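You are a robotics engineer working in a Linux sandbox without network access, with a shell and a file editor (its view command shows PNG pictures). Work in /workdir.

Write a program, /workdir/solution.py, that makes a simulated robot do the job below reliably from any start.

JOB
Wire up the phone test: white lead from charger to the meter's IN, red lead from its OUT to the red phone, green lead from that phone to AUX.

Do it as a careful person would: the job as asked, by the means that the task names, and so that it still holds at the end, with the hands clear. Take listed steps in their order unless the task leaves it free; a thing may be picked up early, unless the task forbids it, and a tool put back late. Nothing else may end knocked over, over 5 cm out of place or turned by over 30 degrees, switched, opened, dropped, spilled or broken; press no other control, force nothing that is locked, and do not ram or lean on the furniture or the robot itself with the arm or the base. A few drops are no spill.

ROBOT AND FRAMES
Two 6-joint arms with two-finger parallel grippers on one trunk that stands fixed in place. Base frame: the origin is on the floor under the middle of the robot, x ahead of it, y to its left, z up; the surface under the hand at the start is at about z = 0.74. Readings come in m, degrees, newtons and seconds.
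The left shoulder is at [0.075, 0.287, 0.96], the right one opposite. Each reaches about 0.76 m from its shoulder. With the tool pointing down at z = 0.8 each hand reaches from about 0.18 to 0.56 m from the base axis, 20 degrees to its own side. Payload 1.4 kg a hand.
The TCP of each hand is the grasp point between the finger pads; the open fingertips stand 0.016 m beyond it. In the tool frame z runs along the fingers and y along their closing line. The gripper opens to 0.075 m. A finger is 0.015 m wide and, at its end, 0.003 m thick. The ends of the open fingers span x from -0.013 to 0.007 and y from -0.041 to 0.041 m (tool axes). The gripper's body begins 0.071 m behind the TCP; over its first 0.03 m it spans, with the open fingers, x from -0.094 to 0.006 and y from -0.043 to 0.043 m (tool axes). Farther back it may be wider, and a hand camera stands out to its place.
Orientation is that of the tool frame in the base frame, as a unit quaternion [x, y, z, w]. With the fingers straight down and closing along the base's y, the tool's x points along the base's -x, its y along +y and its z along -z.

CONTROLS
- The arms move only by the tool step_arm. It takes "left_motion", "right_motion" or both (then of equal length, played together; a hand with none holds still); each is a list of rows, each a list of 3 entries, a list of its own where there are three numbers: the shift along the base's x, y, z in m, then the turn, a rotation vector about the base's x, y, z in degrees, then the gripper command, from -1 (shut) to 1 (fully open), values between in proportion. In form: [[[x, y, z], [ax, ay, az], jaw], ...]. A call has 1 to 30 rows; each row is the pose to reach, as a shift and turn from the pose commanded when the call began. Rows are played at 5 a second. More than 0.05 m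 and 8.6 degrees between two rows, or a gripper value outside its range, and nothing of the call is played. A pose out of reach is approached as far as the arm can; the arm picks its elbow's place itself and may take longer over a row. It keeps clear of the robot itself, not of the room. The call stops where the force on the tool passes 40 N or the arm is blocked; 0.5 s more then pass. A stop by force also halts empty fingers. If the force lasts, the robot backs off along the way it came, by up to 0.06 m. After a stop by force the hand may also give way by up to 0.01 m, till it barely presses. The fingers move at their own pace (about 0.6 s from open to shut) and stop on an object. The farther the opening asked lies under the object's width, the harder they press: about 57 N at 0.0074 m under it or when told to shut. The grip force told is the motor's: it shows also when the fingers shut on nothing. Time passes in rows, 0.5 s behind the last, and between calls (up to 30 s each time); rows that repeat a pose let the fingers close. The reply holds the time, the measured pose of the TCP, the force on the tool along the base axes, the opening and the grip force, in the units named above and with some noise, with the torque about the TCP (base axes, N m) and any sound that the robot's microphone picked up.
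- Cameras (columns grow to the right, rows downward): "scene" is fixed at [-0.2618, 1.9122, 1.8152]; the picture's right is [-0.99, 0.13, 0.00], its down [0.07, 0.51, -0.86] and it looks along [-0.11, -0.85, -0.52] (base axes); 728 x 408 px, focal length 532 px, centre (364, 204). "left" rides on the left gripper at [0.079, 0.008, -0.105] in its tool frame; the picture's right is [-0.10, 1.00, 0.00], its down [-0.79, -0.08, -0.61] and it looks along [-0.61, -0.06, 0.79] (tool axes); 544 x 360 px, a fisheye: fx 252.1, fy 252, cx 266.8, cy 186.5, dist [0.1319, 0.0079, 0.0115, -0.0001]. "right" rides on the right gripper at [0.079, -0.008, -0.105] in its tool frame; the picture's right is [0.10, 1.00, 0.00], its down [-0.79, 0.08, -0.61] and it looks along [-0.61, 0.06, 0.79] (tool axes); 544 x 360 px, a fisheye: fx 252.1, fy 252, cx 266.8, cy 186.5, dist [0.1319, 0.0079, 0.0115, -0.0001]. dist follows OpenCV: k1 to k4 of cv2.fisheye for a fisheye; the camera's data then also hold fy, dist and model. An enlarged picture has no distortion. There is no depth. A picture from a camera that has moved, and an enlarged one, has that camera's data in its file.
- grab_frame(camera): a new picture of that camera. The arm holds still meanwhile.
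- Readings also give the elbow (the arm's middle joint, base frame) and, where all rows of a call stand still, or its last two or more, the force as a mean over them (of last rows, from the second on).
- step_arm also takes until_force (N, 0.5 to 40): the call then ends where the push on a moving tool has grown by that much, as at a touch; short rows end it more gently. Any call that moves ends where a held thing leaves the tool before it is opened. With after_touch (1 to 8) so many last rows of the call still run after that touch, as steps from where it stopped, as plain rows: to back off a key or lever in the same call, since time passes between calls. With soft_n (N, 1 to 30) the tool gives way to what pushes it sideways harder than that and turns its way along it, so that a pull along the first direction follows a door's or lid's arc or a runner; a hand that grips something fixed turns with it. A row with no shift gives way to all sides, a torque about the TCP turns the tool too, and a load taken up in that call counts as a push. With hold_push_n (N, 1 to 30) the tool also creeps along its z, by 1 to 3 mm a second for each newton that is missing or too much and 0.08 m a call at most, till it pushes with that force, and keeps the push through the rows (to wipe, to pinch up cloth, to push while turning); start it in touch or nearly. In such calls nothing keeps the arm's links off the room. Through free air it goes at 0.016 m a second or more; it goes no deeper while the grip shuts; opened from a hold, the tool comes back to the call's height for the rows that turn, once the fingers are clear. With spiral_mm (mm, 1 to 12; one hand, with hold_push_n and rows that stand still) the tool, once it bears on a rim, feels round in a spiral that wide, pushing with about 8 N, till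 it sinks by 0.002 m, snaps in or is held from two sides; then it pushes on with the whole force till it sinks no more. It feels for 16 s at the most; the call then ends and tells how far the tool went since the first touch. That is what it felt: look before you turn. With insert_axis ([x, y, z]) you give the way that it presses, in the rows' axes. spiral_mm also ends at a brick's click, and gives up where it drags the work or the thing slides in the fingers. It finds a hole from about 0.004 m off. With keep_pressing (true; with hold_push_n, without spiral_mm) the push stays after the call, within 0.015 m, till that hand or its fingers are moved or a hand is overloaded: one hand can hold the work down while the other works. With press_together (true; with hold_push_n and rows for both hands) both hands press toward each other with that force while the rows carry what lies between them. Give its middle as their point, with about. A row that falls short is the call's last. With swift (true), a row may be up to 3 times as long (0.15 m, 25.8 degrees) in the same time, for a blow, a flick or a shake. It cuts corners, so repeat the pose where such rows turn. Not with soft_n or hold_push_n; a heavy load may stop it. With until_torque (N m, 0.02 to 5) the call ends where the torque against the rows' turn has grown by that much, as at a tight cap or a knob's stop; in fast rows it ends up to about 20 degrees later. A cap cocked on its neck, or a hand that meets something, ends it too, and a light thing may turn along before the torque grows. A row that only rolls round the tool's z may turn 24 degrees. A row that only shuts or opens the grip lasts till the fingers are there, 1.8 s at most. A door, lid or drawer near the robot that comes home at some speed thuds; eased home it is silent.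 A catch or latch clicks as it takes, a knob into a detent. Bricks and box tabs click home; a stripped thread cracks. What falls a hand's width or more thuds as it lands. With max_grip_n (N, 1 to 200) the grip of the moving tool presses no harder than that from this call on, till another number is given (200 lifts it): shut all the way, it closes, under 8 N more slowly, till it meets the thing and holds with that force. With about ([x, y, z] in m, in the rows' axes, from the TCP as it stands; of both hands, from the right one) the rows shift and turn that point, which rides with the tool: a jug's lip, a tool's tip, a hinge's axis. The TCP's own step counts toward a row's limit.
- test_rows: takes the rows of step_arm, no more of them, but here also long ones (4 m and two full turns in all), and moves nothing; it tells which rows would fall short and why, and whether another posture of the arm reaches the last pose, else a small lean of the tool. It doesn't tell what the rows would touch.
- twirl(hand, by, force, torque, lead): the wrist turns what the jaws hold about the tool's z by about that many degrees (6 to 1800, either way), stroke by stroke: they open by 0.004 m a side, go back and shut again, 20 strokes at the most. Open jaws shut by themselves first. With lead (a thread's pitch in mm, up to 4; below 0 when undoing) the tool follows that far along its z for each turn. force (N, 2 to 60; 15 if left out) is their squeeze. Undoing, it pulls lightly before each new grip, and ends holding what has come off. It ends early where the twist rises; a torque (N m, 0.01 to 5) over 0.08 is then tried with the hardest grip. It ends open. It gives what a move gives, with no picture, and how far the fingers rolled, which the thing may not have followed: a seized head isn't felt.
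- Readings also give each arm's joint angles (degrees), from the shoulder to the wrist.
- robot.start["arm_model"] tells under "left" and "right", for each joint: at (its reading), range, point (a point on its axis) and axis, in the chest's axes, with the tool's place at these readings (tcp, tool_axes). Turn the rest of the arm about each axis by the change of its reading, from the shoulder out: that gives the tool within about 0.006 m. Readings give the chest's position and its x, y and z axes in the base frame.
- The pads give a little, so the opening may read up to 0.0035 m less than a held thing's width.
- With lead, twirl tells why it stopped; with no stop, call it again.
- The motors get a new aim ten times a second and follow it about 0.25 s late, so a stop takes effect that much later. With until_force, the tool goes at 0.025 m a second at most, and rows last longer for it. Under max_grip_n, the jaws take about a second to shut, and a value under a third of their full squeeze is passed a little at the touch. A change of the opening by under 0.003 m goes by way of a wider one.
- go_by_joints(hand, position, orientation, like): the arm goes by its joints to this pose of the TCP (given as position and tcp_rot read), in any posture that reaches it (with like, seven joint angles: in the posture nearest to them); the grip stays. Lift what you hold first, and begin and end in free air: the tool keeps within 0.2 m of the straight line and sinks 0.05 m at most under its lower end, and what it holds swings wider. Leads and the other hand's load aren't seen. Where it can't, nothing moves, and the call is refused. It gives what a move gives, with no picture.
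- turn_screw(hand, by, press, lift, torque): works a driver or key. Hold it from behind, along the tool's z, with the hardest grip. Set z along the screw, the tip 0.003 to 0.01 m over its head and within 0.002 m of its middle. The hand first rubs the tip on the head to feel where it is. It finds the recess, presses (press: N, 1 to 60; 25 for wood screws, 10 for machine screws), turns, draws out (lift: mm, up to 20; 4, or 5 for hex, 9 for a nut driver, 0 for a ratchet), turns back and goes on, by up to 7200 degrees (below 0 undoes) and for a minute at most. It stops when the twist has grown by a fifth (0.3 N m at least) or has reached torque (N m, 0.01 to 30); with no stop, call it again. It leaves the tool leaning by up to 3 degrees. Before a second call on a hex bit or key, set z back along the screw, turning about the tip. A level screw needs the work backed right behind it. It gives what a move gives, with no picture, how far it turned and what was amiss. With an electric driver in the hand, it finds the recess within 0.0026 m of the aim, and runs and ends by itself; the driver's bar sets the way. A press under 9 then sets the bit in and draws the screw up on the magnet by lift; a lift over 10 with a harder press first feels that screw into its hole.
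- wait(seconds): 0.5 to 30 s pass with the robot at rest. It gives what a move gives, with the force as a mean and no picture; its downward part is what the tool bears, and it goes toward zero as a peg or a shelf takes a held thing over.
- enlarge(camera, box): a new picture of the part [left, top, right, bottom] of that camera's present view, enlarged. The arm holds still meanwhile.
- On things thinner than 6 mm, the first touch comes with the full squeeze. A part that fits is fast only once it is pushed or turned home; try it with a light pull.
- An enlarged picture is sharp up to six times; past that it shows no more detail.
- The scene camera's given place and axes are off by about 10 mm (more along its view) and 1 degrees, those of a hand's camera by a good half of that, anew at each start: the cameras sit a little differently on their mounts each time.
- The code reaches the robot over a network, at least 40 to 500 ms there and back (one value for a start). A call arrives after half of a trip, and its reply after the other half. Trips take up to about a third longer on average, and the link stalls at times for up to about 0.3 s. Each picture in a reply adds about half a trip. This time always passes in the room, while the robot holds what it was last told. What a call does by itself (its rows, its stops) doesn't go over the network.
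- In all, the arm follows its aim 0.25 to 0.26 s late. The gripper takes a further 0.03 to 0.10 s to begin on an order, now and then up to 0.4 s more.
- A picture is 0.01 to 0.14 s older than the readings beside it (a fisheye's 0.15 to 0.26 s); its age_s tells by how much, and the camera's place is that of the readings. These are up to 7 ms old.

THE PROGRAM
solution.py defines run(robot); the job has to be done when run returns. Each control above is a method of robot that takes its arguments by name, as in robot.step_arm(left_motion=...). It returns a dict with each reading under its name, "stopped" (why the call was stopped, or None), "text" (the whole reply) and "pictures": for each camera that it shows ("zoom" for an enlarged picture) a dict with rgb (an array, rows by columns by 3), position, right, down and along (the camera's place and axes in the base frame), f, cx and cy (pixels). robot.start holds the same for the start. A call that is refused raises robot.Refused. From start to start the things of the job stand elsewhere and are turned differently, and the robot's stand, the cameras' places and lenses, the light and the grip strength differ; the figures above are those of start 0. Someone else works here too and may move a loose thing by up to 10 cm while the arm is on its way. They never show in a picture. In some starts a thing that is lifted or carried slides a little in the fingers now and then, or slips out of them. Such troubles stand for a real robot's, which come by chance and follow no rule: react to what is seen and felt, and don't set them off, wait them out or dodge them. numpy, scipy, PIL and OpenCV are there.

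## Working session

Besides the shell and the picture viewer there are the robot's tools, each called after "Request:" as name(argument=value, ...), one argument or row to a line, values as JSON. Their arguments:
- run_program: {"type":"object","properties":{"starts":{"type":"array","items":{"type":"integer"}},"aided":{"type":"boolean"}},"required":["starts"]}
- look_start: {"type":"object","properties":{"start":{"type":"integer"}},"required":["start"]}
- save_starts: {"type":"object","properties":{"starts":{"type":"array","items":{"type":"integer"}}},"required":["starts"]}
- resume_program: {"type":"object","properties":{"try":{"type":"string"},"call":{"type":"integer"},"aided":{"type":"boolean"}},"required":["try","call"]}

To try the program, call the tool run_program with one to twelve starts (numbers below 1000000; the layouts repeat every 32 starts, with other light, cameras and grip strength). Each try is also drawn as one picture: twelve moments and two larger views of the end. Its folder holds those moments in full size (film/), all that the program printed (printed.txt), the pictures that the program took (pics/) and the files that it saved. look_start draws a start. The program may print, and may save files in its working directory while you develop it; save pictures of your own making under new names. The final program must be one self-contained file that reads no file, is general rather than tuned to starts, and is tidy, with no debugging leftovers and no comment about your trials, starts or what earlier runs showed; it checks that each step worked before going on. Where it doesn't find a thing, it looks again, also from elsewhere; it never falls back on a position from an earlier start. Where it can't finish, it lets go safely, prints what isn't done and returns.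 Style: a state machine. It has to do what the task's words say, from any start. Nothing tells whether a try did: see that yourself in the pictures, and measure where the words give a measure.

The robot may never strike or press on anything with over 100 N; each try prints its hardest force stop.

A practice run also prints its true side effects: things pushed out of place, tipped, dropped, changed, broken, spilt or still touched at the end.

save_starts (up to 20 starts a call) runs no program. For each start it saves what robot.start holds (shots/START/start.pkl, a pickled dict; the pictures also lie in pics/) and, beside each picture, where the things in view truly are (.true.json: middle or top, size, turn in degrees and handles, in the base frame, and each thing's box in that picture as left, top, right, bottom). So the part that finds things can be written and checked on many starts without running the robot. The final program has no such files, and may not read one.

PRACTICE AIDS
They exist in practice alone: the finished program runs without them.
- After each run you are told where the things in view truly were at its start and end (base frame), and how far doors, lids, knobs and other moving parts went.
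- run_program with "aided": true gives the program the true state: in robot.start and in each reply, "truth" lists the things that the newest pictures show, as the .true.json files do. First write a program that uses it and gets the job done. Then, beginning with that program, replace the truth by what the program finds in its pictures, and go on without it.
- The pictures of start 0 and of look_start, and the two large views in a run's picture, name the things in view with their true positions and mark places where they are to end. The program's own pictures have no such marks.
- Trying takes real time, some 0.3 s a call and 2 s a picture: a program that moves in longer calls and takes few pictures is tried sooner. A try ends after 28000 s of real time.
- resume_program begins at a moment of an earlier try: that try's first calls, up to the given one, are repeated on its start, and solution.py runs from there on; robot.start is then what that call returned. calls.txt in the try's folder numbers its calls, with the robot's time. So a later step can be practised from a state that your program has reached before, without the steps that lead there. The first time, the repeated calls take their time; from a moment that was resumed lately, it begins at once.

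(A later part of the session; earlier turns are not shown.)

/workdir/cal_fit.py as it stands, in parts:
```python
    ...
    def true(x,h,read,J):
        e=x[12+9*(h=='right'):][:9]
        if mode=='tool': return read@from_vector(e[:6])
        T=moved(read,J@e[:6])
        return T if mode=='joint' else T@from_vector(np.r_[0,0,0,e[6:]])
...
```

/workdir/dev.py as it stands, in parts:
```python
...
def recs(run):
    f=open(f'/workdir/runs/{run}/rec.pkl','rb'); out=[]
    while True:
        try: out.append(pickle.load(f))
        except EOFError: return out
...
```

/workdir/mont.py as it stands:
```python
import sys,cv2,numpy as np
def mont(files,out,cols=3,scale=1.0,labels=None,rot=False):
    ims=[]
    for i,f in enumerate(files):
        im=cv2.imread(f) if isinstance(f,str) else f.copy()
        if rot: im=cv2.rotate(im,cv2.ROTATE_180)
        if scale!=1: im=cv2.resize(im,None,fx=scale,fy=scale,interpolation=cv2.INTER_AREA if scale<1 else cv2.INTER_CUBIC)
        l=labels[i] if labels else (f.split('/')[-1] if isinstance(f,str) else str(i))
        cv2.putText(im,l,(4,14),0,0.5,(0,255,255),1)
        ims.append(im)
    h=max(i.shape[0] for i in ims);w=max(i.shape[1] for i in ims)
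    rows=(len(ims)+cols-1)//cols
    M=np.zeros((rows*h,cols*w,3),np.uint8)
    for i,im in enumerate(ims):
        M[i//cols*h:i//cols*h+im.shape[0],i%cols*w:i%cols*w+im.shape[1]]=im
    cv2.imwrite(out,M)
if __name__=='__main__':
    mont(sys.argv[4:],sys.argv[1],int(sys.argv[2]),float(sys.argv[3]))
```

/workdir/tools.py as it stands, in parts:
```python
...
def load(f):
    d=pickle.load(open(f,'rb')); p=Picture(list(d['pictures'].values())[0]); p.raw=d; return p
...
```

```bash
cd /workdir && grep -v guess runs/015_start2/log.txt | grep -v creep | cut -c1-220; cat replay.py dev.py build.sh
```

```text
4 left True
7 left charger 1.0 [474.6 333.6 780.    0.5   0.    0. ]
10 left meter 1.0 [475.2 192.7 780.    0.6   0.    0. ]
14 right True
17 right meter 1.0 [475.2 192.7 780.    0.6   0.    0. ]
20 right phone 1.0 [475.   -7.8 780.    0.8   0.    0. ]
23 right speaker 0.99 [ 484.4 -171.   780.     0.6    0.     0. ]
27  plug wide plug 0.99 93 [395.3 422.8 745.6  38.7   0.2   0.2]
37 TABLE wide plug (0.1, 0.3, 0.6) 4 1.99 [-2.9 -1.6  6.7] 0.99 [-1.7  0.6 -1.1 -0.2  0.5  0.2]
40  held 0.98 63 [-2.  -0.1 -1.   0.   0.5  0.4] 14.5
43  held 0.63 31 [-1.2  0.  -1.6 -0.1  8.5  0.4] 14.5
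65 FACE charger wide plug (0.1, 0.3, 0.6) 11 [  0.8  -0.2 -10.1   0.    7.6  -0.2] [-5.6 -0.4 -0.2] [-0.5  0.  -2.1  0.  16.1  0.4]
100  push 1 [ 1.1 -0.1 -0.6 -0.1  0.2 -0.1] [-3.8 -0.2  1.7] [] None
102  push 2 [ 1.3 -0.1 -0.7 -0.1  0.2 -0.1] [-3.4 -0.1  0.7] [] None
104  push 4 [ 1.6 -0.1 -0.9 -0.2  0.2 -0.1] [-3.8 -0.1 -0.6] [] None
106  push 6 [ 2.4 -0.2 -0.9 -0.2  0.1 -0. ] [-6.9  0.2 -3.4] [] None
108  push 8 [ 2.9 -0.2 -1.1 -0.2  0.1 -0. ] [-5.7 -0.5 -3.5] [] None
110  push 11 [ 3.3 -0.2 -1.6 -0.   0.2 -0.2] [-11.6  -0.3  -4.5] [] None
112  push 14 [ 3.9 -0.2 -1.5  0.   0.1 -0.1] [-14.8  -1.   -5.7] [] None
114  push 18 [ 4.6 -0.2 -1.4 -0.   0.1 -0.2] [-16.9  -1.   -8.5] [] None
116  push 8 [ 4.8 -0.2 -1.5  0.1  0.7 -0.1] [-8.   0.5 -2.4] [] None
118  push 0 [ 4.8 -0.2 -1.5  0.2  0.9 -0.1] [-0.5  0.3 -2.9] [] None
120  push -3 [ 4.9 -0.2 -1.5  0.2  1.  -0.1] [1.5 0.1 1.4] [] None
122  push 0 [ 4.8 -0.2 -1.5  0.2  1.  -0.1] [-4.6 -0.1  0.9] [] None
123  held [-1.8  0.  -2.4  0.1 12.6  0.3]
130  plug small plug 0.37 17 [ 547.2  287.3  734.2 -179.4    0.4   -0.1]
131  plug small plug 0.25 13 [441.8 349.  727.8   1.6   0.6  -0.3]
134  plug small plug 1.0 81 [453.5 332.6 749.3  42.    0.2  -0.1]
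140 TABLE small plug (0.1, 0.3, 0.6) 0 6.91 [-8.8 -1.  14.2] 1.0 [ 2.2 -3.  -6.5 -0.1  0.5 -0.1]
143  held 0.68 34 [ 1.3  0.1 -4.7  0.1  4.4 -0.3] 11.2
146  held 0.83 44 [ 1.7  0.  -3.1  0.  -0.1  0.2] 11.2
165 FACE meter small plug (0.1, 0.3, 0.6) 9 [-2.3  0.5 -8.6  1.   0.7  0.8] [-5.3  0.8 -1.1] [ 1.7  0.4 -3.2  1.2 -0.1  0.9]
188  push 1 [ 0.5 -0.3  0.  -0.   0.2 -0. ] [-6.2  1.4  5.6] [] None
190  push 2 [ 0.6 -0.3 -0.1 -0.   0.4  0.1] [-3.4 -0.2  5.4] [] None
192  push 4 [ 0.9 -0.3 -0.1 -0.1  0.4 -0.1] [-7.1  1.4  2.1] [] None
194  push 6 [ 1.3 -0.3 -0.1 -0.   0.4 -0.1] [-10.2   1.8   1.1] [] None
196  push 8 [ 1.8 -0.3 -0.  -0.   0.4 -0.1] [-11.1   0.8   0.7] [] None
198  push 11 [ 2.4 -0.3  0.  -0.1  0.4 -0.2] [-11.6   0.6  -0.8] [] None
200  push 14 [ 3.2 -0.2  0.1 -0.1  0.3 -0.2] [-13.7   1.   -2.1] [] None
202  push 18 [ 6.5 -0.1  0.4  0.  -0.2 -0.3] [-17.    1.6  -7.4] ['heardsnap'] None
204  push 8 [ 6.6 -0.2  0.5 -0.   0.6 -0.1] [-11.8   1.3   0.7] [] None
206  push 0 [ 6.6 -0.2  0.4 -0.1  0.6 -0.1] [-6.2  1.1  6.1] [] None
208  push -3 [ 6.6 -0.2  0.2 -0.   0.5 -0.3] [-1.  -1.   7.8] [] None
210  push 0 [ 6.5 -0.1  0.1 -0.1  0.6 -0.3] [-1.7  0.2  4.6] [] None
211  held [ 1.9  0.3 -3.3  0.9 -0.1  1. ]
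218  plug wide plug 1.0 69 [468.6 103.9 745.1 -32.    0.5  -0.2]
224 TABLE wide plug (1.0, -0.5, -0.5) 0 23.81 [-5.5  0.5 11.4] 1.0 [10.3  3.5 -8.9 -0.2 -2.4 -0.3]
227  held 0.0 0 [-1.  -1.5 -5.8 -0.6 14.3 -0.2] 0.0
230  held 0.0 0 [ 0.  -1.5 -2.8 -0.6 13.3 -0.2] 0.0
255 FACE meter wide plug (1.0, -0.5, -0.5) 12 [10.4 -2.7 -6.7  0.2  2.7 -0.7] [-0.4 -0.   0.5] [-1.  -1.8 -6.1 -0.5 17.8 -0.2]
304  push 1 [ 4.4 -1.7  2.3  0.3 -0.5 -0.3] [ 1.  -0.3 -1. ] [] None
306  push 2 [ 9.8 -2.1  6.2  0.7 -1.3 -0.6] [-2.4  0.9  0.9] [] None
308  push 4 [10.2 -2.2  6.3  0.9 -0.8 -0.1] [-13.8   1.9  11.6] [] None
310  push 6 [10.2 -2.2  6.2  0.8 -0.7 -0. ] [-18.9   2.   12.3] [] None
312  push 8 [10.2 -2.2  6.2  0.8 -0.7 -0. ] [-18.7   1.5  12.4] [] None
314  push 11 [10.3 -2.2  6.2  0.8 -0.7  0. ] [-22.5   4.   10.5] [] None
316  push 14 [10.3 -2.2  6.2  0.8 -0.6  0.1] [-24.1   3.5   8.8] [] None
318  push 18 [10.3 -2.2  6.2  0.8 -0.7  0.1] [-23.9   1.9   8.6] [] None
320  push 8 [10.2 -2.2  6.3  0.6 -0.7  0. ] [-16.8  -0.8  13.1] [] None
322  push 0 [10.  -1.6  1.7  0.3 -0.1 -0.3] [-7.6  0.7  7.7] [] None
324  push -3 [ 5.3  0.8 -3.7  0.1  1.2  0.1] [-0.2 -0.3  1.2] [] None
326  push 0 [ 4.   0.8 -3.1 -0.1  0.8 -0. ] [ 2.2 -0.9 -2. ] [] None
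327  held [-11.    1.2  -2.1   0.6  10.8   0.3]
334  plug small plug 1.0 84 [391.3   8.  745.6 -32.3  -0.1   0. ]
346 TABLE small plug (1.0, -0.5, -0.5) 6 1.38 [-1.2  2.3  7.2] 0.98 [ 0.3 -0.2 -1.6 -0.3  0.6  1.3]
349  held 0.91 48 [-1.2 -0.2  0.9 -0.5 -1.5 -0.6] 11.3
352  held 0.98 50 [-1.7 -0.3  1.2 -0.6 -1.3 -1.5] 11.3
382 FACE phone small plug (1.0, -0.5, -0.5) 15 [ -0.4 -11.4   1.9   0.2  -1.4   0.1] [-0.5  0.2 -1.6] [-1.6 -0.1  1.1 -0.3 -1.7 -1.7]
405  push 1 [-0.2  0.2  0.1  0.2  0.4  0.2] [-3.3 -1.1  2.7] [] None
407  push 2 [0.5 0.3 0.2 0.4 0.4 0.1] [-6.7 -2.7  2.5] [] None
409  push 4 [0.9 0.3 0.2 0.4 0.5 0.2] [-6.5 -2.3  3.1] [] None
411  push 6 [1.  0.4 0.2 0.5 0.5 0.1] [-7.9 -2.1  1.7] [] None
413  push 8 [1.9 0.6 0.2 0.5 0.5 0. ] [-11.3  -4.3   1.2] [] None
415  push 11 [2.6 0.5 0.2 0.7 0.4 0. ] [-8.8  0.8  2.2] [] None
417  push 14 [3.1 0.3 0.3 0.6 0.4 0. ] [-10.7  -0.2  -2.4] [] None
419  push 18 [ 6.6  0.1  0.3  0.4 -0.   0.4] [-18.8  -5.6  -5.2] ['heardsnap'] None
421  push 8 [6.6 0.1 0.2 0.4 0.5 0.2] [-12.9  -4.1   0.3] [] None
423  push 0 [6.6 0.1 0.1 0.4 0.5 0.2] [-0.2  1.8  4. ] [] None
425  push -3 [6.6 0.1 0.1 0.4 0.6 0.2] [-1.5 -0.8  4.7] [] None
427  push 0 [6.6 0.1 0.1 0.4 0.6 0.2] [-2.3  0.8  6.4] [] None
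428  held [-1.5 -0.   1.  -0.1 -1.8 -1.2]
435  plug jack plug 1.0 56 [453.6 -31.7 736.8  -9.3   0.4   0.1]
445 TABLE jack plug (-0.5, 1.0, -0.5) 4 2.7 [-0.6 -0.1  7.2] 0.99 [-2.   0.2 -2.3  0.1  0.7  0.1]
448  held 0.7 15 [-0.5  0.6 -2.4  0.3  6.6  0.1] 7.6
450   device 0.77 247 [-5.3  3.2  2.8 -0.  -0.1  0.1]
451  held 1.0 40 [-1.5  0.4 -1.8  0.2 -0.5  0.1] 7.6
453   device 0.78 235 [ 0.3 -1.5 -2.1 -0.1  0.2 -0.1]
455   device 0.75 166 [-1.2  1.2  0.3  0.   0.   0.1]
486 FACE phone jack plug (-0.5, 1.0, -0.5) 15 [ 3.9 13.2  1.6  0.   0.  -0. ] [-5.6 -3.7  0.2] [-1.9  0.3 -1.7  0.1 -0.3  0.1]
489   device 0.76 200 [-0.5  0.3  0.4  0.   0.  -0.1]
493   device 0.76 206 [-0.1 -0.3 -1.  -0.1  0.1 -0. ]
495   device 0.77 215 [ 0.2  0.3 -0.1  0.   0.   0. ]
497   device 0.75 196 [-0.1 -0.2  0.1 -0.   0.  -0. ]
499   device 0.74 194 [-0.1 -0.   0.  -0.   0.   0. ]
501   device 0.75 198 [ 0.7  0.8  0.3  0.2  0.  -0.1]
503   device 0.74 195 [-0.9 -0.6 -0.6 -0.2 -0.   0. ]
505   device 0.74 193 [-0.1 -0.3 -0.  -0.1 -0.  -0. ]
507   device 0.75 197 [-0.  -0.1 -0.   0.  -0.  -0. ]
509   device 0.76 215 [ 0.2  0.5  0.6  0.  -0.1  0.1]
511   device 0.78 221 [-0.9  1.4  0.7  0.  -0.1  0.1]
513   device 0.76 216 [-0.3  0.6  0.2  0.  -0.   0.1]
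515   device 0.75 202 [ 0.  -0.3 -0.1 -0.1 -0.   0. ]
517   device 0.75 200 [ 0.2 -0.1 -0.1  0.1  0.1  0. ]
519   device 0.75 197 [ 0.6 -0.6 -0.3 -0.   0.  -0.1]
521   device 0.75 196 [ 0.  -0.1 -0.1 -0.  -0.  -0. ]
523   device 0.74 192 [ 0.1 -0.2 -0.1 -0.   0.  -0. ]
525   device 0.75 195 [ 0.3 -0.7 -0.2 -0.   0.  -0.1]
527   device 0.75 196 [ 0.4 -0.4  0.4  0.  -0.  -0.1]
529   device 0.74 198 [ 0.  -0.2 -0.7 -0.   0.   0.1]
531   device 0.75 201 [-0.2 -0.1 -0.3 -0.   0.1 -0.1]
533   device 0.75 196 [-0.   0.1  0.1 -0.  -0.   0. ]
535   device 0.75 197 [-0.1 -0.1  0.1  0.  -0.   0. ]
537   device 0.75 206 [ 0.4 -0.2 -0.1 -0.  -0.  -0. ]
539   device 0.76 212 [-0.2  0.5  0.3  0.  -0.   0. ]
541   device 0.76 213 [-0.4  0.7  0.4  0.  -0.   0. ]
543   device 0.76 211 [ 0.  -0.  -0.1  0.   0.   0. ]
545   device 0.76 216 [ 0.4 -0.8  0.1  0.   0.  -0.1]
547   device 0.76 216 [-0.1  0.1  0.3  0.  -0.   0. ]
549   device 0.76 218 [ 0.   0.1 -0.1  0.  -0.   0. ]
551   device 0.75 206 [-0.6  0.9 -0.3 -0.   0.   0.1]
553   device 0.76 208 [-0.1  0.2 -0.2 -0.   0.   0. ]
555   device 0.76 206 [-0.  -0.1  0.   0.  -0.   0. ]
557   device 0.75 205 [-0.9  0.5 -0.3 -0.   0.   0.1]
559   device 0.76 206 [ 0.1  0.  -0.1 -0.   0.   0. ]
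561   device 0.75 201 [ 0.1 -0.1 -0.  -0.   0.  -0. ]
563   device 0.75 203 [ 0.8 -1.4 -0.   0.1  0.1 -0.2]
565   device 0.75 202 [ 0.4 -0.  -0.   0.  -0.  -0. ]
567   device 0.75 203 [-0.2  0.3 -0.1 -0.   0.   0. ]
569   device 0.74 202 [ 0.5 -0.6  0.1 -0.  -0.1 -0.1]
569  push 1 [ 2.4  0.   0.2 -0.1  0.1 -0.2] [-3.5 -1.8  2. ] [] None
571   device 0.74 201 [ 0.4  0.4  0.4  0.  -0.1 -0.1]
571  push 2 [ 3.2  0.   0.3 -0.1  0.1 -0.2] [-5.7 -3.6  0.2] [] None
573   device 0.76 208 [ 0.8 -0.5  0.5  0.  -0.1 -0.1]
573  push 4 [ 4.  -0.   0.3 -0.2 -0.  -0.1] [-6.6 -3.5  0. ] [] None
575   device 0.76 216 [ 0.4  0.1  0.5  0.  -0.1 -0.1]
575  push 6 [ 5.9 -0.1  0.4 -0.3 -0.2  0. ] [-5.3 -2.5 -2.1] [] None
577   device 0.77 227 [ 0.9 -0.3  0.4  0.  -0.1 -0.1]
577  push 8 [ 7.9 -0.1  0.3 -0.4 -0.3  0.1] [-10.2  -3.9  -2.3] [] None
579   device 0.77 231 [ 1.1 -0.5  0.6  0.  -0.2 -0.1]
579  push 11 [ 8.9 -0.1  0.3 -0.3 -0.3 -0. ] [-10.8  -2.5  -2.2] [] None
581   device 0.77 230 [ 0.7  0.3  0.2  0.  -0.1 -0.1]
581  push 14 [ 9.6 -0.   0.4 -0.3 -0.2  0.1] [-13.1  -2.8  -2. ] [] None
583   device 0.79 248 [ 1.1  0.3  1.5  0.  -0.2 -0.1]
583  push 18 [13.8 -0.1  0.5 -0.5 -0.7  0.4] [-15.1  -5.   -8. ] ['heardsnap'] None
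585   device 0.77 240 [-3.  -0.3 -2.2 -0.1  0.5  0.2]
585  push 8 [14.  -0.   0.4 -0.3 -0.3  0.1] [-11.3  -4.5  -2.9] [] None
587   device 0.77 240 [-2.5  0.1 -2.1 -0.1  0.5  0.3]
587  push 0 [13.9 -0.1  0.3 -0.2  0.   0. ] [-0.   1.1  4.7] [] None
589   device 0.77 239 [-1.8  1.4 -0.3  0.1  0.3  0.2]
589  push -3 [13.9 -0.1  0.3 -0.2  0.1 -0. ] [1.8 1.7 5.7] [] None
591   device 0.76 237 [ 1.2 -0.4  0.1 -0.2 -0.2 -0.1]
591  push 0 [13.8 -0.1  0.3 -0.1  0.1 -0. ] [-0.4  0.5  5.9] [] None
592  held [-4.   0.1 -0.9  0.1  0.8  0. ]
599  plug jack plug 1.0 64 [ 422.3 -149.3  734.    -0.7    0.1    0. ]
607 TABLE jack plug (-0.5, 1.0, -0.5) 2 2.04 [-0.9  1.   7.7] 0.98 [ 0.3  0.2 -1.6 -0.1  0.4  0.2]
610  held 1.0 28 [ 0.1  0.2 -1.1  0.1  0.4  0. ] 7.2
613  held 1.0 29 [ 0.5  0.3 -1.3  0.1  0.1  0. ] 7.2
631 FACE speaker jack plug (-0.5, 1.0, -0.5) 9 [-1.   0.  -9.   0.   0.3  0.1] [-3.2 -0.2 -0.1] [ 0.8  0.3 -1.4  0.1 -0.1  0. ]
668  push 1 [2.3 0.  0.2 0.2 0.  0. ] [-0.4  0.1  2.4] [] None
670  push 2 [ 3.3  0.   0.2  0.3  0.2 -0.1] [-5.5 -1.9  1.4] [] None
672  push 4 [ 4.5  0.   0.2  0.3  0.4 -0.2] [-8.3 -1.7  0.2] [] None
674  push 6 [ 4.7  0.   0.3  0.4  0.5 -0.1] [-5.6 -0.5 -0.5] [] None
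676  push 8 [7.3 0.  0.4 0.3 0.1 0. ] [-8.  -1.6 -4. ] [] None
678  push 11 [8.9 0.  0.5 0.2 0.2 0.1] [-13.   -1.9  -4.4] [] None
680  push 14 [9.6 0.  0.6 0.3 0.3 0.1] [-15.1  -2.7  -5. ] [] None
682  push 18 [11.5  0.1  0.9  0.2  0.2  0. ] [-15.8  -2.3  -9.1] [] None
684  push 8 [12.   0.   1.   0.3  0.5 -0.1] [-12.   -3.3  -1.9] [] None
686  push 0 [12.   0.   0.9  0.3  0.6 -0.1] [-3.8 -0.6  2.5] [] None
688  push -3 [12.   0.   0.8  0.3  0.5 -0.1] [0.9 0.7 3.7] [] None
690  push 0 [12.   0.   0.7  0.3  0.6 -0.1] [-3.8 -1.   2.9] [] None
691  held [ 2.   0.4 -2.1 -0.   0.3  0.1]
"""replay.py run [lo hi]: rerun solution.py on a recording, drawing the fits made between calls lo and hi"""
import os,sys
os.environ['OMP_NUM_THREADS']='1'
import pickle,numpy as np,cv2
from mont import mont
run=sys.argv[1]; want=[]
for a in sys.argv[2:]:
    if a[0].isdigit(): lo,_,hi=a.partition('-'); want+=range(int(lo),int(hi or lo)+1)
src=open('solution.py' if 'new' in sys.argv else f'runs/{run}/solution.py').read()
f=open(f'runs/{run}/rec.pkl','rb')
class Done(BaseException): pass
class Robot:
    class Refused(Exception): pass
    start=pickle.load(f)[2]; n=0
    def __getattr__(s,name):
        def call(**kw):
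            if want and s.n>=max(want): raise Done
            try: nm,k,out=pickle.load(f)
            except EOFError: raise Done
            s.n+=1
            if nm!=name: print('diverged at',s.n,nm,name); raise Done
            if isinstance(out,str): raise s.Refused(out)
            return out
        return call
G={}; exec(compile(src,'solution.py','exec'),G); R=Robot(); ims=[];labs=[]
def dbg(name,p,outline,place,hidden=None):
    if R.n not in want: return
    im=np.ascontiguousarray(np.clip(p.rgb,0,255).astype(np.uint8)[:,:,::-1])
    if outline is not None:
        e=outline(place); px,_=e.drawn(p,place); h=hidden(G['carry'](place,e.points)) if hidden else np.zeros(len(px),bool)
        for (u,v),hh in zip(px,h):
            if p.holds(np.array([u,v])): cv2.circle(im,(int(round(u)),int(round(v))),0 if hh else 1,(255,0,255) if hh else (255,255,0),-1)
    ims.append(cv2.rotate(im,cv2.ROTATE_180)); labs.append(f'{R.n} {name}')
def log(*a):
    if 'log' in sys.argv and (not want or R.n>=min(want)):
        with np.printoptions(precision=1,suppress=True,linewidth=200): print(R.n,*[round(x,2) if isinstance(x,float) else x for x in a])
G['dbg']=dbg; G['log']=log
try: G['_run'](R)
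except Done: pass
if ims:
    c=min(len(ims),4 if len(ims)>6 else 3); mont(ims,'view/a.png',c,{4:0.62,3:0.8,2:1,1:1}[c],labs)
import os
os.environ['OMP_NUM_THREADS']='1'
from tools import *
for _f in sorted(glob.glob('/workdir/src/[c-z]_*.py')): exec(compile(open(_f).read(),_f,'exec'))
def recs(run):
    f=open(f'/workdir/runs/{run}/rec.pkl','rb'); out=[]
    while True:
        try: out.append(pickle.load(f))
        except EOFError: return out
def pv(T): return np.r_[T[:3,3]*1e3,np.degrees(angles(T))]
U=np.array([1e3,1e3,1e3,57.3,57.3,57.3])
#!/bin/bash
# build.sh main.py : development build
cd /workdir; cat src/[a-f]_*.py "$@" dev_rec.py > solution.py
```

```bash
cd /workdir && ls -la --time-style=full-iso runs/015_start2 | head -30; ls runs/015_start2/pics | wc -l; cat > t1.py <<'E'
from dev import *
r=recs('015_start2')
import collections
print(collections.Counter((n,tuple(o.get('pictures',{}).keys()) if not isinstance(o,str) else 'ref') for n,k,o in r))
print(r[202][2]['text'])
print(r[202][2].keys())
print(r[-1][2]['t'])
E
python t1.py; tail -5 runs/015_start2/calls.txt; cat runs/015_start2/printed.txt | tail -40 | cut -c1-400; ls -la --time-style=full-iso runs/015_start2/pics | sed -n '4p;100p;200p;$p'
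```

```text
total 289088
drwxr-xr-x  4 agent agent      4096 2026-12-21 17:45:38.954026019 +0000 .
drwxr-xr-x 31 agent agent      4096 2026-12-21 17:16:48.197966369 +0000 ..
-rw-r--r--  1 agent agent     14089 1970-01-01 00:00:00.000000000 +0000 calls.txt
drwxr-xr-x  2 agent agent      4096 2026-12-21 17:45:38.814026014 +0000 film
-rw-r--r--  1 agent agent   1525267 1970-01-01 00:00:00.000000000 +0000 film.png
-rw-r--r--  1 agent agent     18983 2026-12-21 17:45:06.534024901 +0000 log.txt
drwxr-xr-x  2 agent agent     20480 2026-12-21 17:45:10.737586755 +0000 pics
-rw-r--r--  1 agent agent         0 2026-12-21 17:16:49.646146489 +0000 printed.txt
-rw-r--r--  1 agent agent 294373315 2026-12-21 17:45:12.642025112 +0000 rec.pkl
-rw-r--r--  1 agent agent     47915 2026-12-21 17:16:48.209112937 +0000 solution.py
662
Counter({('step_arm', ()): 367, ('enlarge', ('zoom',)): 328, ('start', ('scene', 'right', 'left')): 1})
2.72 times; it has an f, cx and cy of its own
dict_keys(['stopped', 'text', '2.72 times; it has an f, cx and cy of its own', 'pictures'])
864.9
691 857.8 s enlarge
692 859.4 s step_arm
693 861.3 s step_arm
694 861.5 s enlarge
695 864.9 s step_arm
-rw-r--r-- 1 agent agent    272 1970-01-01 00:00:00.000000000 +0000 000_left.json
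-rw-r--r-- 1 agent agent    199 1970-01-01 00:00:00.000000000 +0000 118_zoom.json
-rw-r--r-- 1 agent agent    196 1970-01-01 00:00:00.000000000 +0000 232_zoom.json
-rw-r--r-- 1 agent agent 335895 1970-01-01 00:00:00.000000000 +0000 748_zoom.png
```

```bash
cd /workdir && ls runs runs/015_start2/film; ls shots | tr '\n' ' '; cat tools.py; cat mont.py; python -c "
import json;d=json.load(open('shots/2/pics/000_scene.true.json'));print(json.dumps(d)[:3000])"
```

```text
runs:
003_start0
004_start0
005_start0
006_start0
007_start0
007_start1
007_start10
007_start11
007_start2
007_start3
007_start4
007_start5
007_start6
007_start7
007_start8
007_start9
008_start0
009_start0
009_start1
009_start11
009_start2
009_start6
010_start0
011_start0
012_start0
013_start0
013_start6
014_start6
015_start2

runs/015_start2/film:
00_0s.png
01_39s.png
02_78s.png
03_102s.png
04_145s.png
05_205s.png
06_292s.png
07_401s.png
08_551s.png
09_645s.png
10_756s.png
11_865s.png
0 1 10 11 12 13 14 15 16 17 18 19 2 20 21 22 23 24 25 26 27 28 29 3 30 31 4 5 6 7 8 9 import pickle,glob,sys
exec(open('/workdir/src/a_geom.py').read())
from mont import mont
np.set_printoptions(precision=2,suppress=True,linewidth=200)
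def load(f):
    d=pickle.load(open(f,'rb')); p=Picture(list(d['pictures'].values())[0]); p.raw=d; return p
def show(p): return np.ascontiguousarray(np.clip(p.rgb,0,255).astype(np.uint8)[:,:,::-1])
def rectify(p,T,u0,u1,v0,v1,res,plane='front'):
    u=np.arange(u0,u1,res);v=np.arange(v1,v0,-res);U,V=np.meshgrid(u,v)
    P=np.stack([0*U,-U,V],-1) if plane=='front' else np.stack([V,-U,0*U+plane],-1)
    px=p.pixels(carry(T,P*MM)); return sample(p.rgb,px),p.holds(px)
def grid(im,u0,v1,res,step=10):
    im=np.clip(im,0,255).astype(np.uint8)[:,:,::-1].copy()
    for u in range(-200,200,step):
        x=int((u-u0)/res); cv2.line(im,(x,0),(x,8),(0,255,0),1); cv2.putText(im,str(u),(x,20),0,0.35,(0,255,0),1)
        y=int((v1-u)/res); cv2.line(im,(0,y),(8,y),(0,255,0),1); cv2.putText(im,str(u),(10,y+4),0,0.35,(0,255,0),1)
    return im
exec(open('/workdir/src/b_fit.py').read())
from scipy.optimize import least_squares
def draw(p,edges,T,im=None,col=(0,255,0),hidden=None):
    im=show(p) if im is None else im
    px,n=edges.drawn(p,T)
    if hidden is not None: px=px[~hidden(carry(T,edges.points))]
    for u,v in px:
        if 0<=u<p.width-1 and 0<=v<p.height-1: im[int(round(v)),int(round(u))]=col; im[int(round(v)),int(round(u))-1]=col
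    return im
def up(im): return cv2.rotate(im,cv2.ROTATE_180)
def edge_ba(pics,Ts,model,v0,sig,reaches,tprior=None,verbose=True):
    """model(v,T)->Edges with the same sampling while v changes a little"""
    v=np.array(v0,float); Ts=list(Ts); n=len(v)
    for reach in reaches:
        obs=[]
        for p,T in zip(pics,Ts):
            e=model(v,T,v); px,nr=e.drawn(p,T); off,h=find_edges(blur(p.rgb,0.7),px,nr,e.colours,reach)
            w=np.clip((h-1)/3,0,1)*p.holds(px,reach)*e.weights
            obs.append((px+off[:,None]*nr,nr,np.sqrt(w),e))
        def pts(vv): return [model(vv,T,v).points for T in Ts]
        P0=pts(v); dP=[[ (a-b)/1e-3 for a,b in zip(pts(v+np.eye(n)[i]*1e-3),P0)] for i in range(n)]
        def res(x):
            r=[]; T2=[T@from_vector(x[n+6*k:][:6]*[MM,MM,MM,DEG,DEG,DEG]) for k,T in enumerate(Ts)]
            for k,(p,(f,nr,w,e)) in enumerate(zip(pics,obs)):
                P=P0[k]+sum(dP[i][k]*x[i] for i in range(n))
                m=np.sum((p.pixels(carry(T2[k],P))-f)*nr,1); c=reach/4
                r.append(w*m/np.sqrt(1+(m/c)**2))
            r.append((v+x[:n]-v0)/sig)
            if tprior is not None: r.append(tprior(T2,v+x[:n]))
            return np.concatenate(r)
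        s=least_squares(res,np.zeros(n+6*len(Ts)),max_nfev=12); x=s.x
        v=v+x[:n]; Ts=[T@from_vector(x[n+6*k:][:6]*[MM,MM,MM,DEG,DEG,DEG]) for k,T in enumerate(Ts)]
        if verbose: print(reach,'rms',np.sqrt(np.mean(s.fun**2)).round(3))
    return v,Ts
def sil_var(c,cr,T,step,colour):
    order,flat=hull_order(cr,T); L=np.linalg.norm(np.roll(flat,-1,0)-flat,axis=1); ends=np.cumsum(L); at=np.arange(step/2,ends[-1],step); side=np.searchsorted(ends,at); fr=(1-(ends[side]-at)/L[side])[:,None]
    def P(c): return c[order][side]+(np.roll(c[order],-1,0)-c[order])[side]*fr
    return Edges(P(c),unit((np.roll(cr[order],-1,0)-cr[order])[side]),colour),carry(T,P(cr))
import sys,cv2,numpy as np
def mont(files,out,cols=3,scale=1.0,labels=None,rot=False):
    ims=[]
    for i,f in enumerate(files):
        im=cv2.imread(f) if isinstance(f,str) else f.copy()
        if rot: im=cv2.rotate(im,cv2.ROTATE_180)
        if scale!=1: im=cv2.resize(im,None,fx=scale,fy=scale,interpolation=cv2.INTER_AREA if scale<1 else cv2.INTER_CUBIC)
        l=labels[i] if labels else (f.split('/')[-1] if isinstance(f,str) else str(i))
        cv2.putText(im,l,(4,14),0,0.5,(0,255,255),1)
        ims.append(im)
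    h=max(i.shape[0] for i in ims);w=max(i.shape[1] for i in ims)
    rows=(len(ims)+cols-1)//cols
    M=np.zeros((rows*h,cols*w,3),np.uint8)
    for i,im in enumerate(ims):
        M[i//cols*h:i//cols*h+im.shape[0],i%cols*w:i%cols*w+im.shape[1]]=im
    cv2.imwrite(out,M)
if __name__=='__main__':
    mont(sys.argv[4:],sys.argv[1],int(sys.argv[2]),float(sys.argv[3]))
{"time_s": 0.0, "things": [{"name": "white lead", "centre": [0.338, 0.306, 0.742], "corners": [[0.368, 0.401, 0.744], [0.283, 0.318, 0.742], [0.333, 0.248, 0.742], [0.432, 0.304, 0.744]], "top_z": 0.744, "box": [437, 224, 469, 252]}, {"name": "white wide plug", "centre": [0.385, 0.414, 0.744], "size": [0.016, 0.009, 0.046], "yaw": -52.0, "tilt": 90, "foot_top_z": [0.74, 0.749], "box": [464, 221, 476, 226]}, {"name": "white small plug", "centre": [0.446, 0.316, 0.744], "size": [0.012, 0.008, 0.042], "yaw": -52.0, "tilt": 90, "foot_top_z": [0.74, 0.748]}, {"name": "red lead", "centre": [0.336, 0.112, 0.742], "corners": [[0.322, 0.168, 0.742], [0.279, 0.096, 0.742], [0.365, 0.021, 0.744], [0.437, 0.117, 0.744]], "top_z": 0.744, "box": [412, 265, 454, 300]}, {"name": "red wide plug", "centre": [0.455, 0.106, 0.744], "size": [0.016, 0.009, 0.046], "yaw": -122.0, "tilt": 90, "foot_top_z": [0.74, 0.749], "box": [453, 288, 462, 299]}, {"name": "red small plug", "centre": [0.38, 0.011, 0.744], "size": [0.012, 0.008, 0.042], "yaw": -122.0, "tilt": 90, "foot_top_z": [0.74, 0.748], "box": [424, 300, 432, 310]}, {"name": "green lead", "centre": [0.326, -0.074, 0.742], "corners": [[0.292, -0.033, 0.742], [0.274, -0.107, 0.742], [0.386, -0.149, 0.744], [0.42, -0.033, 0.744]], "top_z": 0.744, "box": [386, 303, 433, 344]}, {"name": "green jack plug", "centre": [0.442, -0.037, 0.744], "size": [0.009, 0.009, 0.049], "yaw": -101.0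, "tilt": 90, "foot_top_z": [0.74, 0.749]}, {"name": "green jack plug", "centre": [0.408, -0.153, 0.744], "size": [0.009, 0.009, 0.049], "yaw": -101.0, "tilt": 90, "foot_top_z": [0.74, 0.749], "box": [409, 343, 421, 353]}, {"name": "burnt charging board", "centre": [0.3, 0.54, 0.743], "size": [0.064, 0.024, 0.006], "yaw": -90.0, "tilt": 0, "foot_top_z": [0.74, 0.746]}]}
```

```bash
cd /workdir && cat > lay.py <<'E'
import json,glob,numpy as np,cv2,sys
def truth(s):
    out={}
    for f in sorted(glob.glob(f'shots/{s}/pics/*.true.json')):
        for t in json.load(open(f))['things']:
            k=t['name']
            if k=='green jack plug': k+=str(t['centre'])
            out[k]=t
    return out
if __name__=='__main__':
    ims=[]
    for s in range(32):
        T=truth(s); im=np.full((210,420,3),200,np.uint8)
        P=lambda p:(int(round(210-(p[1]-0.05)*450)),int(round(205-(p[0]-0.17)*450)))
        for k,t in T.items():
            col=(255,255,255) if 'white' in k else (0,0,220) if k.startswith('red') and 'phone' not in k else (0,150,0) if 'green' in k else (80,80,80)
            if 'corners' in t:
                cv2.polylines(im,[np.array([P(c) for c in t['corners']])],False,col,1)
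            elif 'plug' in k:
                a=np.radians(t['yaw']+90); d=np.array([np.cos(a),np.sin(a)]); c=np.array(t['centre'][:2]); L=t['size'][2]/2
                cv2.line(im,P(c-d*L),P(c+d*L),col,5 if 'wide' in k else 3)
            elif 'size' in t:
                a=np.radians(t['yaw']); R=np.array([[np.cos(a),-np.sin(a)],[np.sin(a),np.cos(a)]]); c=np.array(t['centre'][:2])
                cv2.polylines(im,[np.array([P(c+R@(np.array(t['size'][:2])*q/2)) for q in ((1,1),(1,-1),(-1,-1),(-1,1))])],True,col,1)
        cv2.line(im,P((0.335,-1)),P((0.335,1)),(150,100,0),1)
        cv2.putText(im,str(s),(4,200),0,0.6,(0,0,0),2); cv2.rectangle(im,(0,0),(419,209),(0,0,0),1)
        ims.append(im)
    M=np.vstack([np.hstack(ims[r*4:r*4+4]) for r in range(8)]); cv2.imwrite('view/a.png',M)
    for k,t in truth(2).items(): print(k,{a:b for a,b in t.items() if a not in('box','name')})
E
python lay.py
```

```text
white lead {'centre': [0.338, 0.306, 0.742], 'corners': [[0.368, 0.401, 0.744], [0.283, 0.318, 0.742], [0.333, 0.248, 0.742], [0.432, 0.304, 0.744]], 'top_z': 0.744}
white wide plug {'centre': [0.385, 0.414, 0.744], 'size': [0.016, 0.009, 0.046], 'yaw': -52.0, 'tilt': 90, 'foot_top_z': [0.74, 0.749]}
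white small plug {'centre': [0.446, 0.316, 0.744], 'size': [0.012, 0.008, 0.042], 'yaw': -52.0, 'tilt': 90, 'foot_top_z': [0.74, 0.748]}
red lead {'centre': [0.336, 0.112, 0.742], 'corners': [[0.322, 0.168, 0.742], [0.279, 0.096, 0.742], [0.365, 0.021, 0.744], [0.437, 0.117, 0.744]], 'top_z': 0.744}
red wide plug {'centre': [0.455, 0.106, 0.744], 'size': [0.016, 0.009, 0.046], 'yaw': -122.0, 'tilt': 90, 'foot_top_z': [0.74, 0.749]}
red small plug {'centre': [0.38, 0.011, 0.744], 'size': [0.012, 0.008, 0.042], 'yaw': -122.0, 'tilt': 90, 'foot_top_z': [0.74, 0.748]}
green lead {'centre': [0.326, -0.074, 0.742], 'corners': [[0.292, -0.033, 0.742], [0.274, -0.107, 0.742], [0.386, -0.149, 0.744], [0.42, -0.033, 0.744]], 'top_z': 0.744}
green jack plug[0.442, -0.037, 0.744] {'centre': [0.442, -0.037, 0.744], 'size': [0.009, 0.009, 0.049], 'yaw': -101.0, 'tilt': 90, 'foot_top_z': [0.74, 0.749]}
green jack plug[0.408, -0.153, 0.744] {'centre': [0.408, -0.153, 0.744], 'size': [0.009, 0.009, 0.049], 'yaw': -101.0, 'tilt': 90, 'foot_top_z': [0.74, 0.749]}
burnt charging board {'centre': [0.3, 0.54, 0.743], 'size': [0.064, 0.024, 0.006], 'yaw': -90.0, 'tilt': 0, 'foot_top_z': [0.74, 0.746]}
```

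View /workdir/view/a.png

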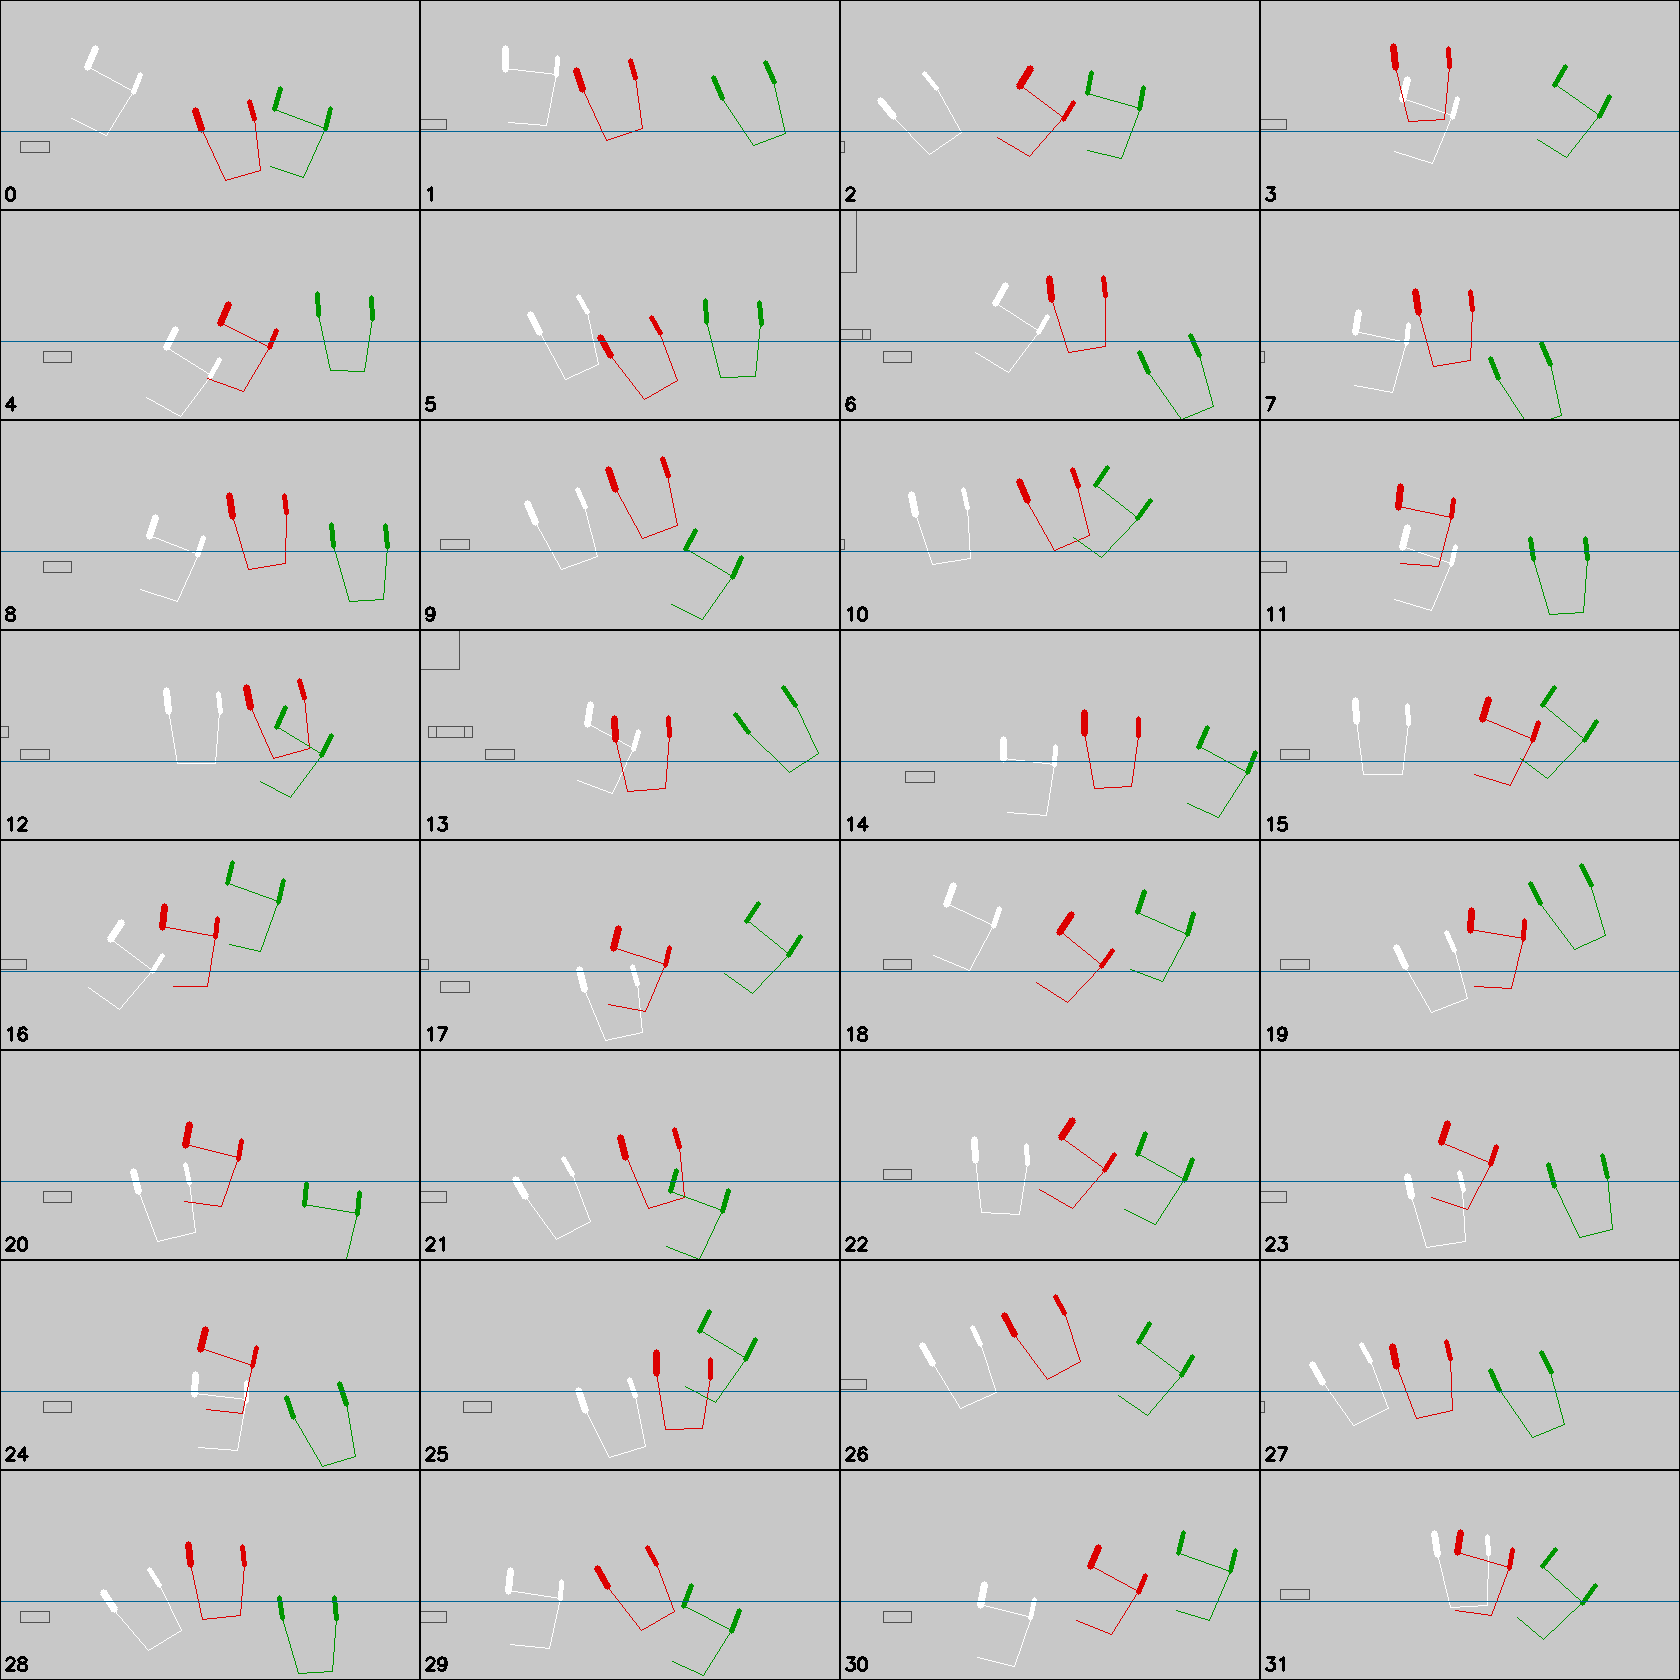

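```bash
cd /workdir && for d in runs/007* runs/009* runs/013* runs/014*; do echo $d $(stat -c %y $d/solution.py | cut -c12-19) $(stat -c %y $d/film | cut -c12-19) $(tail -1 $d/calls.txt) $(ls $d/pics | grep -c png); done; df -h . | tail -1; du -sh runs; ls runs/015_start2/pics | sed -n '1,24p' | tr '\n' ' '; python - <<'E'
import cv2
from mont import mont
ims=[];l=[]
for s in (3,11,24,31,13,12,20,21):
    im=cv2.imread(f'shots/{s}/pics/000_'+('right' if s in(12,21) else 'left')+'.png'); ims.append(cv2.rotate(im,cv2.ROTATE_180)[60:300,110:430]); l.append(str(s))
mont(ims,'view/a.png',4,1.4,l)
E
```

```text
runs/007_start0 16:12:10 16:12:46 8 4.5 s enlarge 9
runs/007_start1 16:12:52 16:13:21 8 8.7 s enlarge 9
runs/007_start10 16:12:51 16:13:20 8 5.8 s enlarge 9
runs/007_start11 16:12:50 16:13:20 8 5.5 s enlarge 9
runs/007_start2 16:12:13 16:12:50 8 6.0 s enlarge 9
runs/007_start3 16:11:28 16:12:08 8 8.3 s enlarge 9
runs/007_start4 16:12:10 16:12:46 8 4.9 s enlarge 9
runs/007_start5 16:11:29 16:12:07 8 6.3 s enlarge 9
runs/007_start6 16:12:13 16:12:47 8 5.6 s enlarge 9
runs/007_start7 16:12:53 16:13:23 8 6.2 s enlarge 9
runs/007_start8 16:11:30 16:12:07 8 4.6 s enlarge 9
runs/007_start9 16:11:29 16:12:07 8 5.7 s enlarge 9
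runs/009_start0 16:36:45 16:40:01 66 106.7 s enlarge 39
runs/009_start1 16:36:45 16:40:13 66 134.1 s enlarge 39
runs/009_start11 16:36:46 16:40:07 66 114.4 s enlarge 39
runs/009_start2 16:36:44 16:40:08 66 120.5 s enlarge 39
runs/009_start6 16:37:09 16:40:18 66 109.9 s enlarge 39
runs/013_start0 17:05:48 17:09:30 99 117.0 s step_arm 52
runs/013_start6 17:05:48 17:09:37 99 124.9 s step_arm 52
runs/014_start6 17:11:38 17:14:12 181 187.6 s step_arm 3
/dev/vda        252G  2.7G   79G   4% /
1.2G	runs
000_left.json 000_left.png 000_right.json 000_right.png 000_scene.json 000_scene.png 004_zoom.json 004_zoom.png 005_zoom.json 005_zoom.png 007_zoom.json 007_zoom.png 008_zoom.json 008_zoom.png 011_zoom.json 011_zoom.png 012_zoom.json 012_zoom.png 017_zoom.json 017_zoom.png 018_zoom.json 018_zoom.png 021_zoom.json 021_zoom.png 
```

View /workdir/view/a.png

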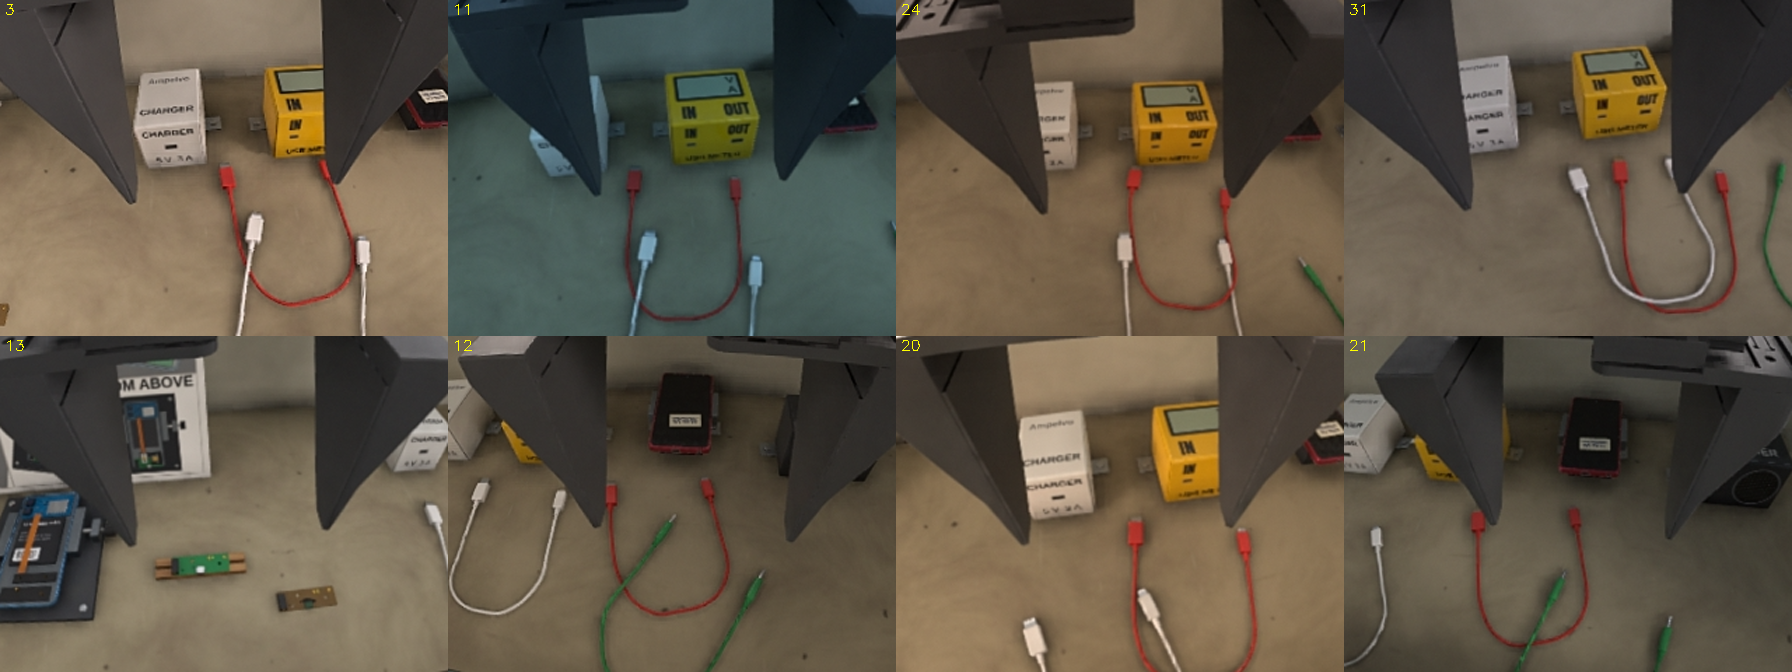

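```bash
cd /workdir && cat > t1.py <<'E'
from dev import *
r=recs('015_start2')
for i,(n,k,o) in enumerate(r):
    if 'heard' in o or 'heard' in o.get('text',''): print(i,n,o.get('heard'))
print(r[202][2]['text'] if r[202][0]=='step_arm' else r[201][2]['text'])
print(r[201][2].keys())
E
python t1.py; python replay.py 015_start2 40 43 64 65 114 123 126 143 146; 
```

```text
201 step_arm snap
418 step_arm snap
582 step_arm snap
t: 271.0
left_position: [0.4549, 0.1887, 0.7978]
left_tcp_rot: [0.001, 0.965, -0.008, 0.262]
left_ft_force: [-18.2, 3.2, -6.0]
left_mean force: [-16.96, 1.62, -7.37]
left_torque: [-0.08, 0.37, 0.03]
left_width: 0.0111
left_finger_force: 55.0
left_joint angles: [17.3, 27.0, 0.0, 118.3, 5.2, 97.7, 15.1]
left_elbow: [0.1934, 0.2588, 1.1951]
right_position: [0.2975, -0.3729, 0.9996]
right_tcp_rot: [0.024, 0.99, 0.0, 0.139]
right_ft_force: [-0.8, -0.1, 0.4]
right_mean force: [-0.02, -0.03, 0.34]
right_torque: [0.01, -0.01, 0.01]
right_width: 0.075
right_finger_force: 0.0
right_joint angles: [-17.5, -10.0, 0.0, 108.5, 66.0, 85.6, -14.1]
right_elbow: [0.0349, -0.2906, 1.2195]
left joints allow a turn about the tool's z of: [130.0, -100.0]
chest position: [-0.0, 0.0, 0.9602]
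chest axes: [[1.0, 0.0, 0.0002], [0.0, 1.0, -0.0001], [-0.0002, 0.0001, 1.0]]
heard: snap
dict_keys(['stopped', 'text', 't', 'left_position', 'left_tcp_rot', 'left_ft_force', 'left_mean force', 'left_torque', 'left_width', 'left_finger_force', 'left_joint angles', 'left_elbow', 'right_position', 'right_tcp_rot', 'right_ft_force', 'right_mean force', 'right_torque', 'right_width', 'right_finger_force', 'right_joint angles', 'right_elbow', "left joints allow a turn about the tool's z of", 'chest position', 'chest axes', 'heard', 'pictures'])
```

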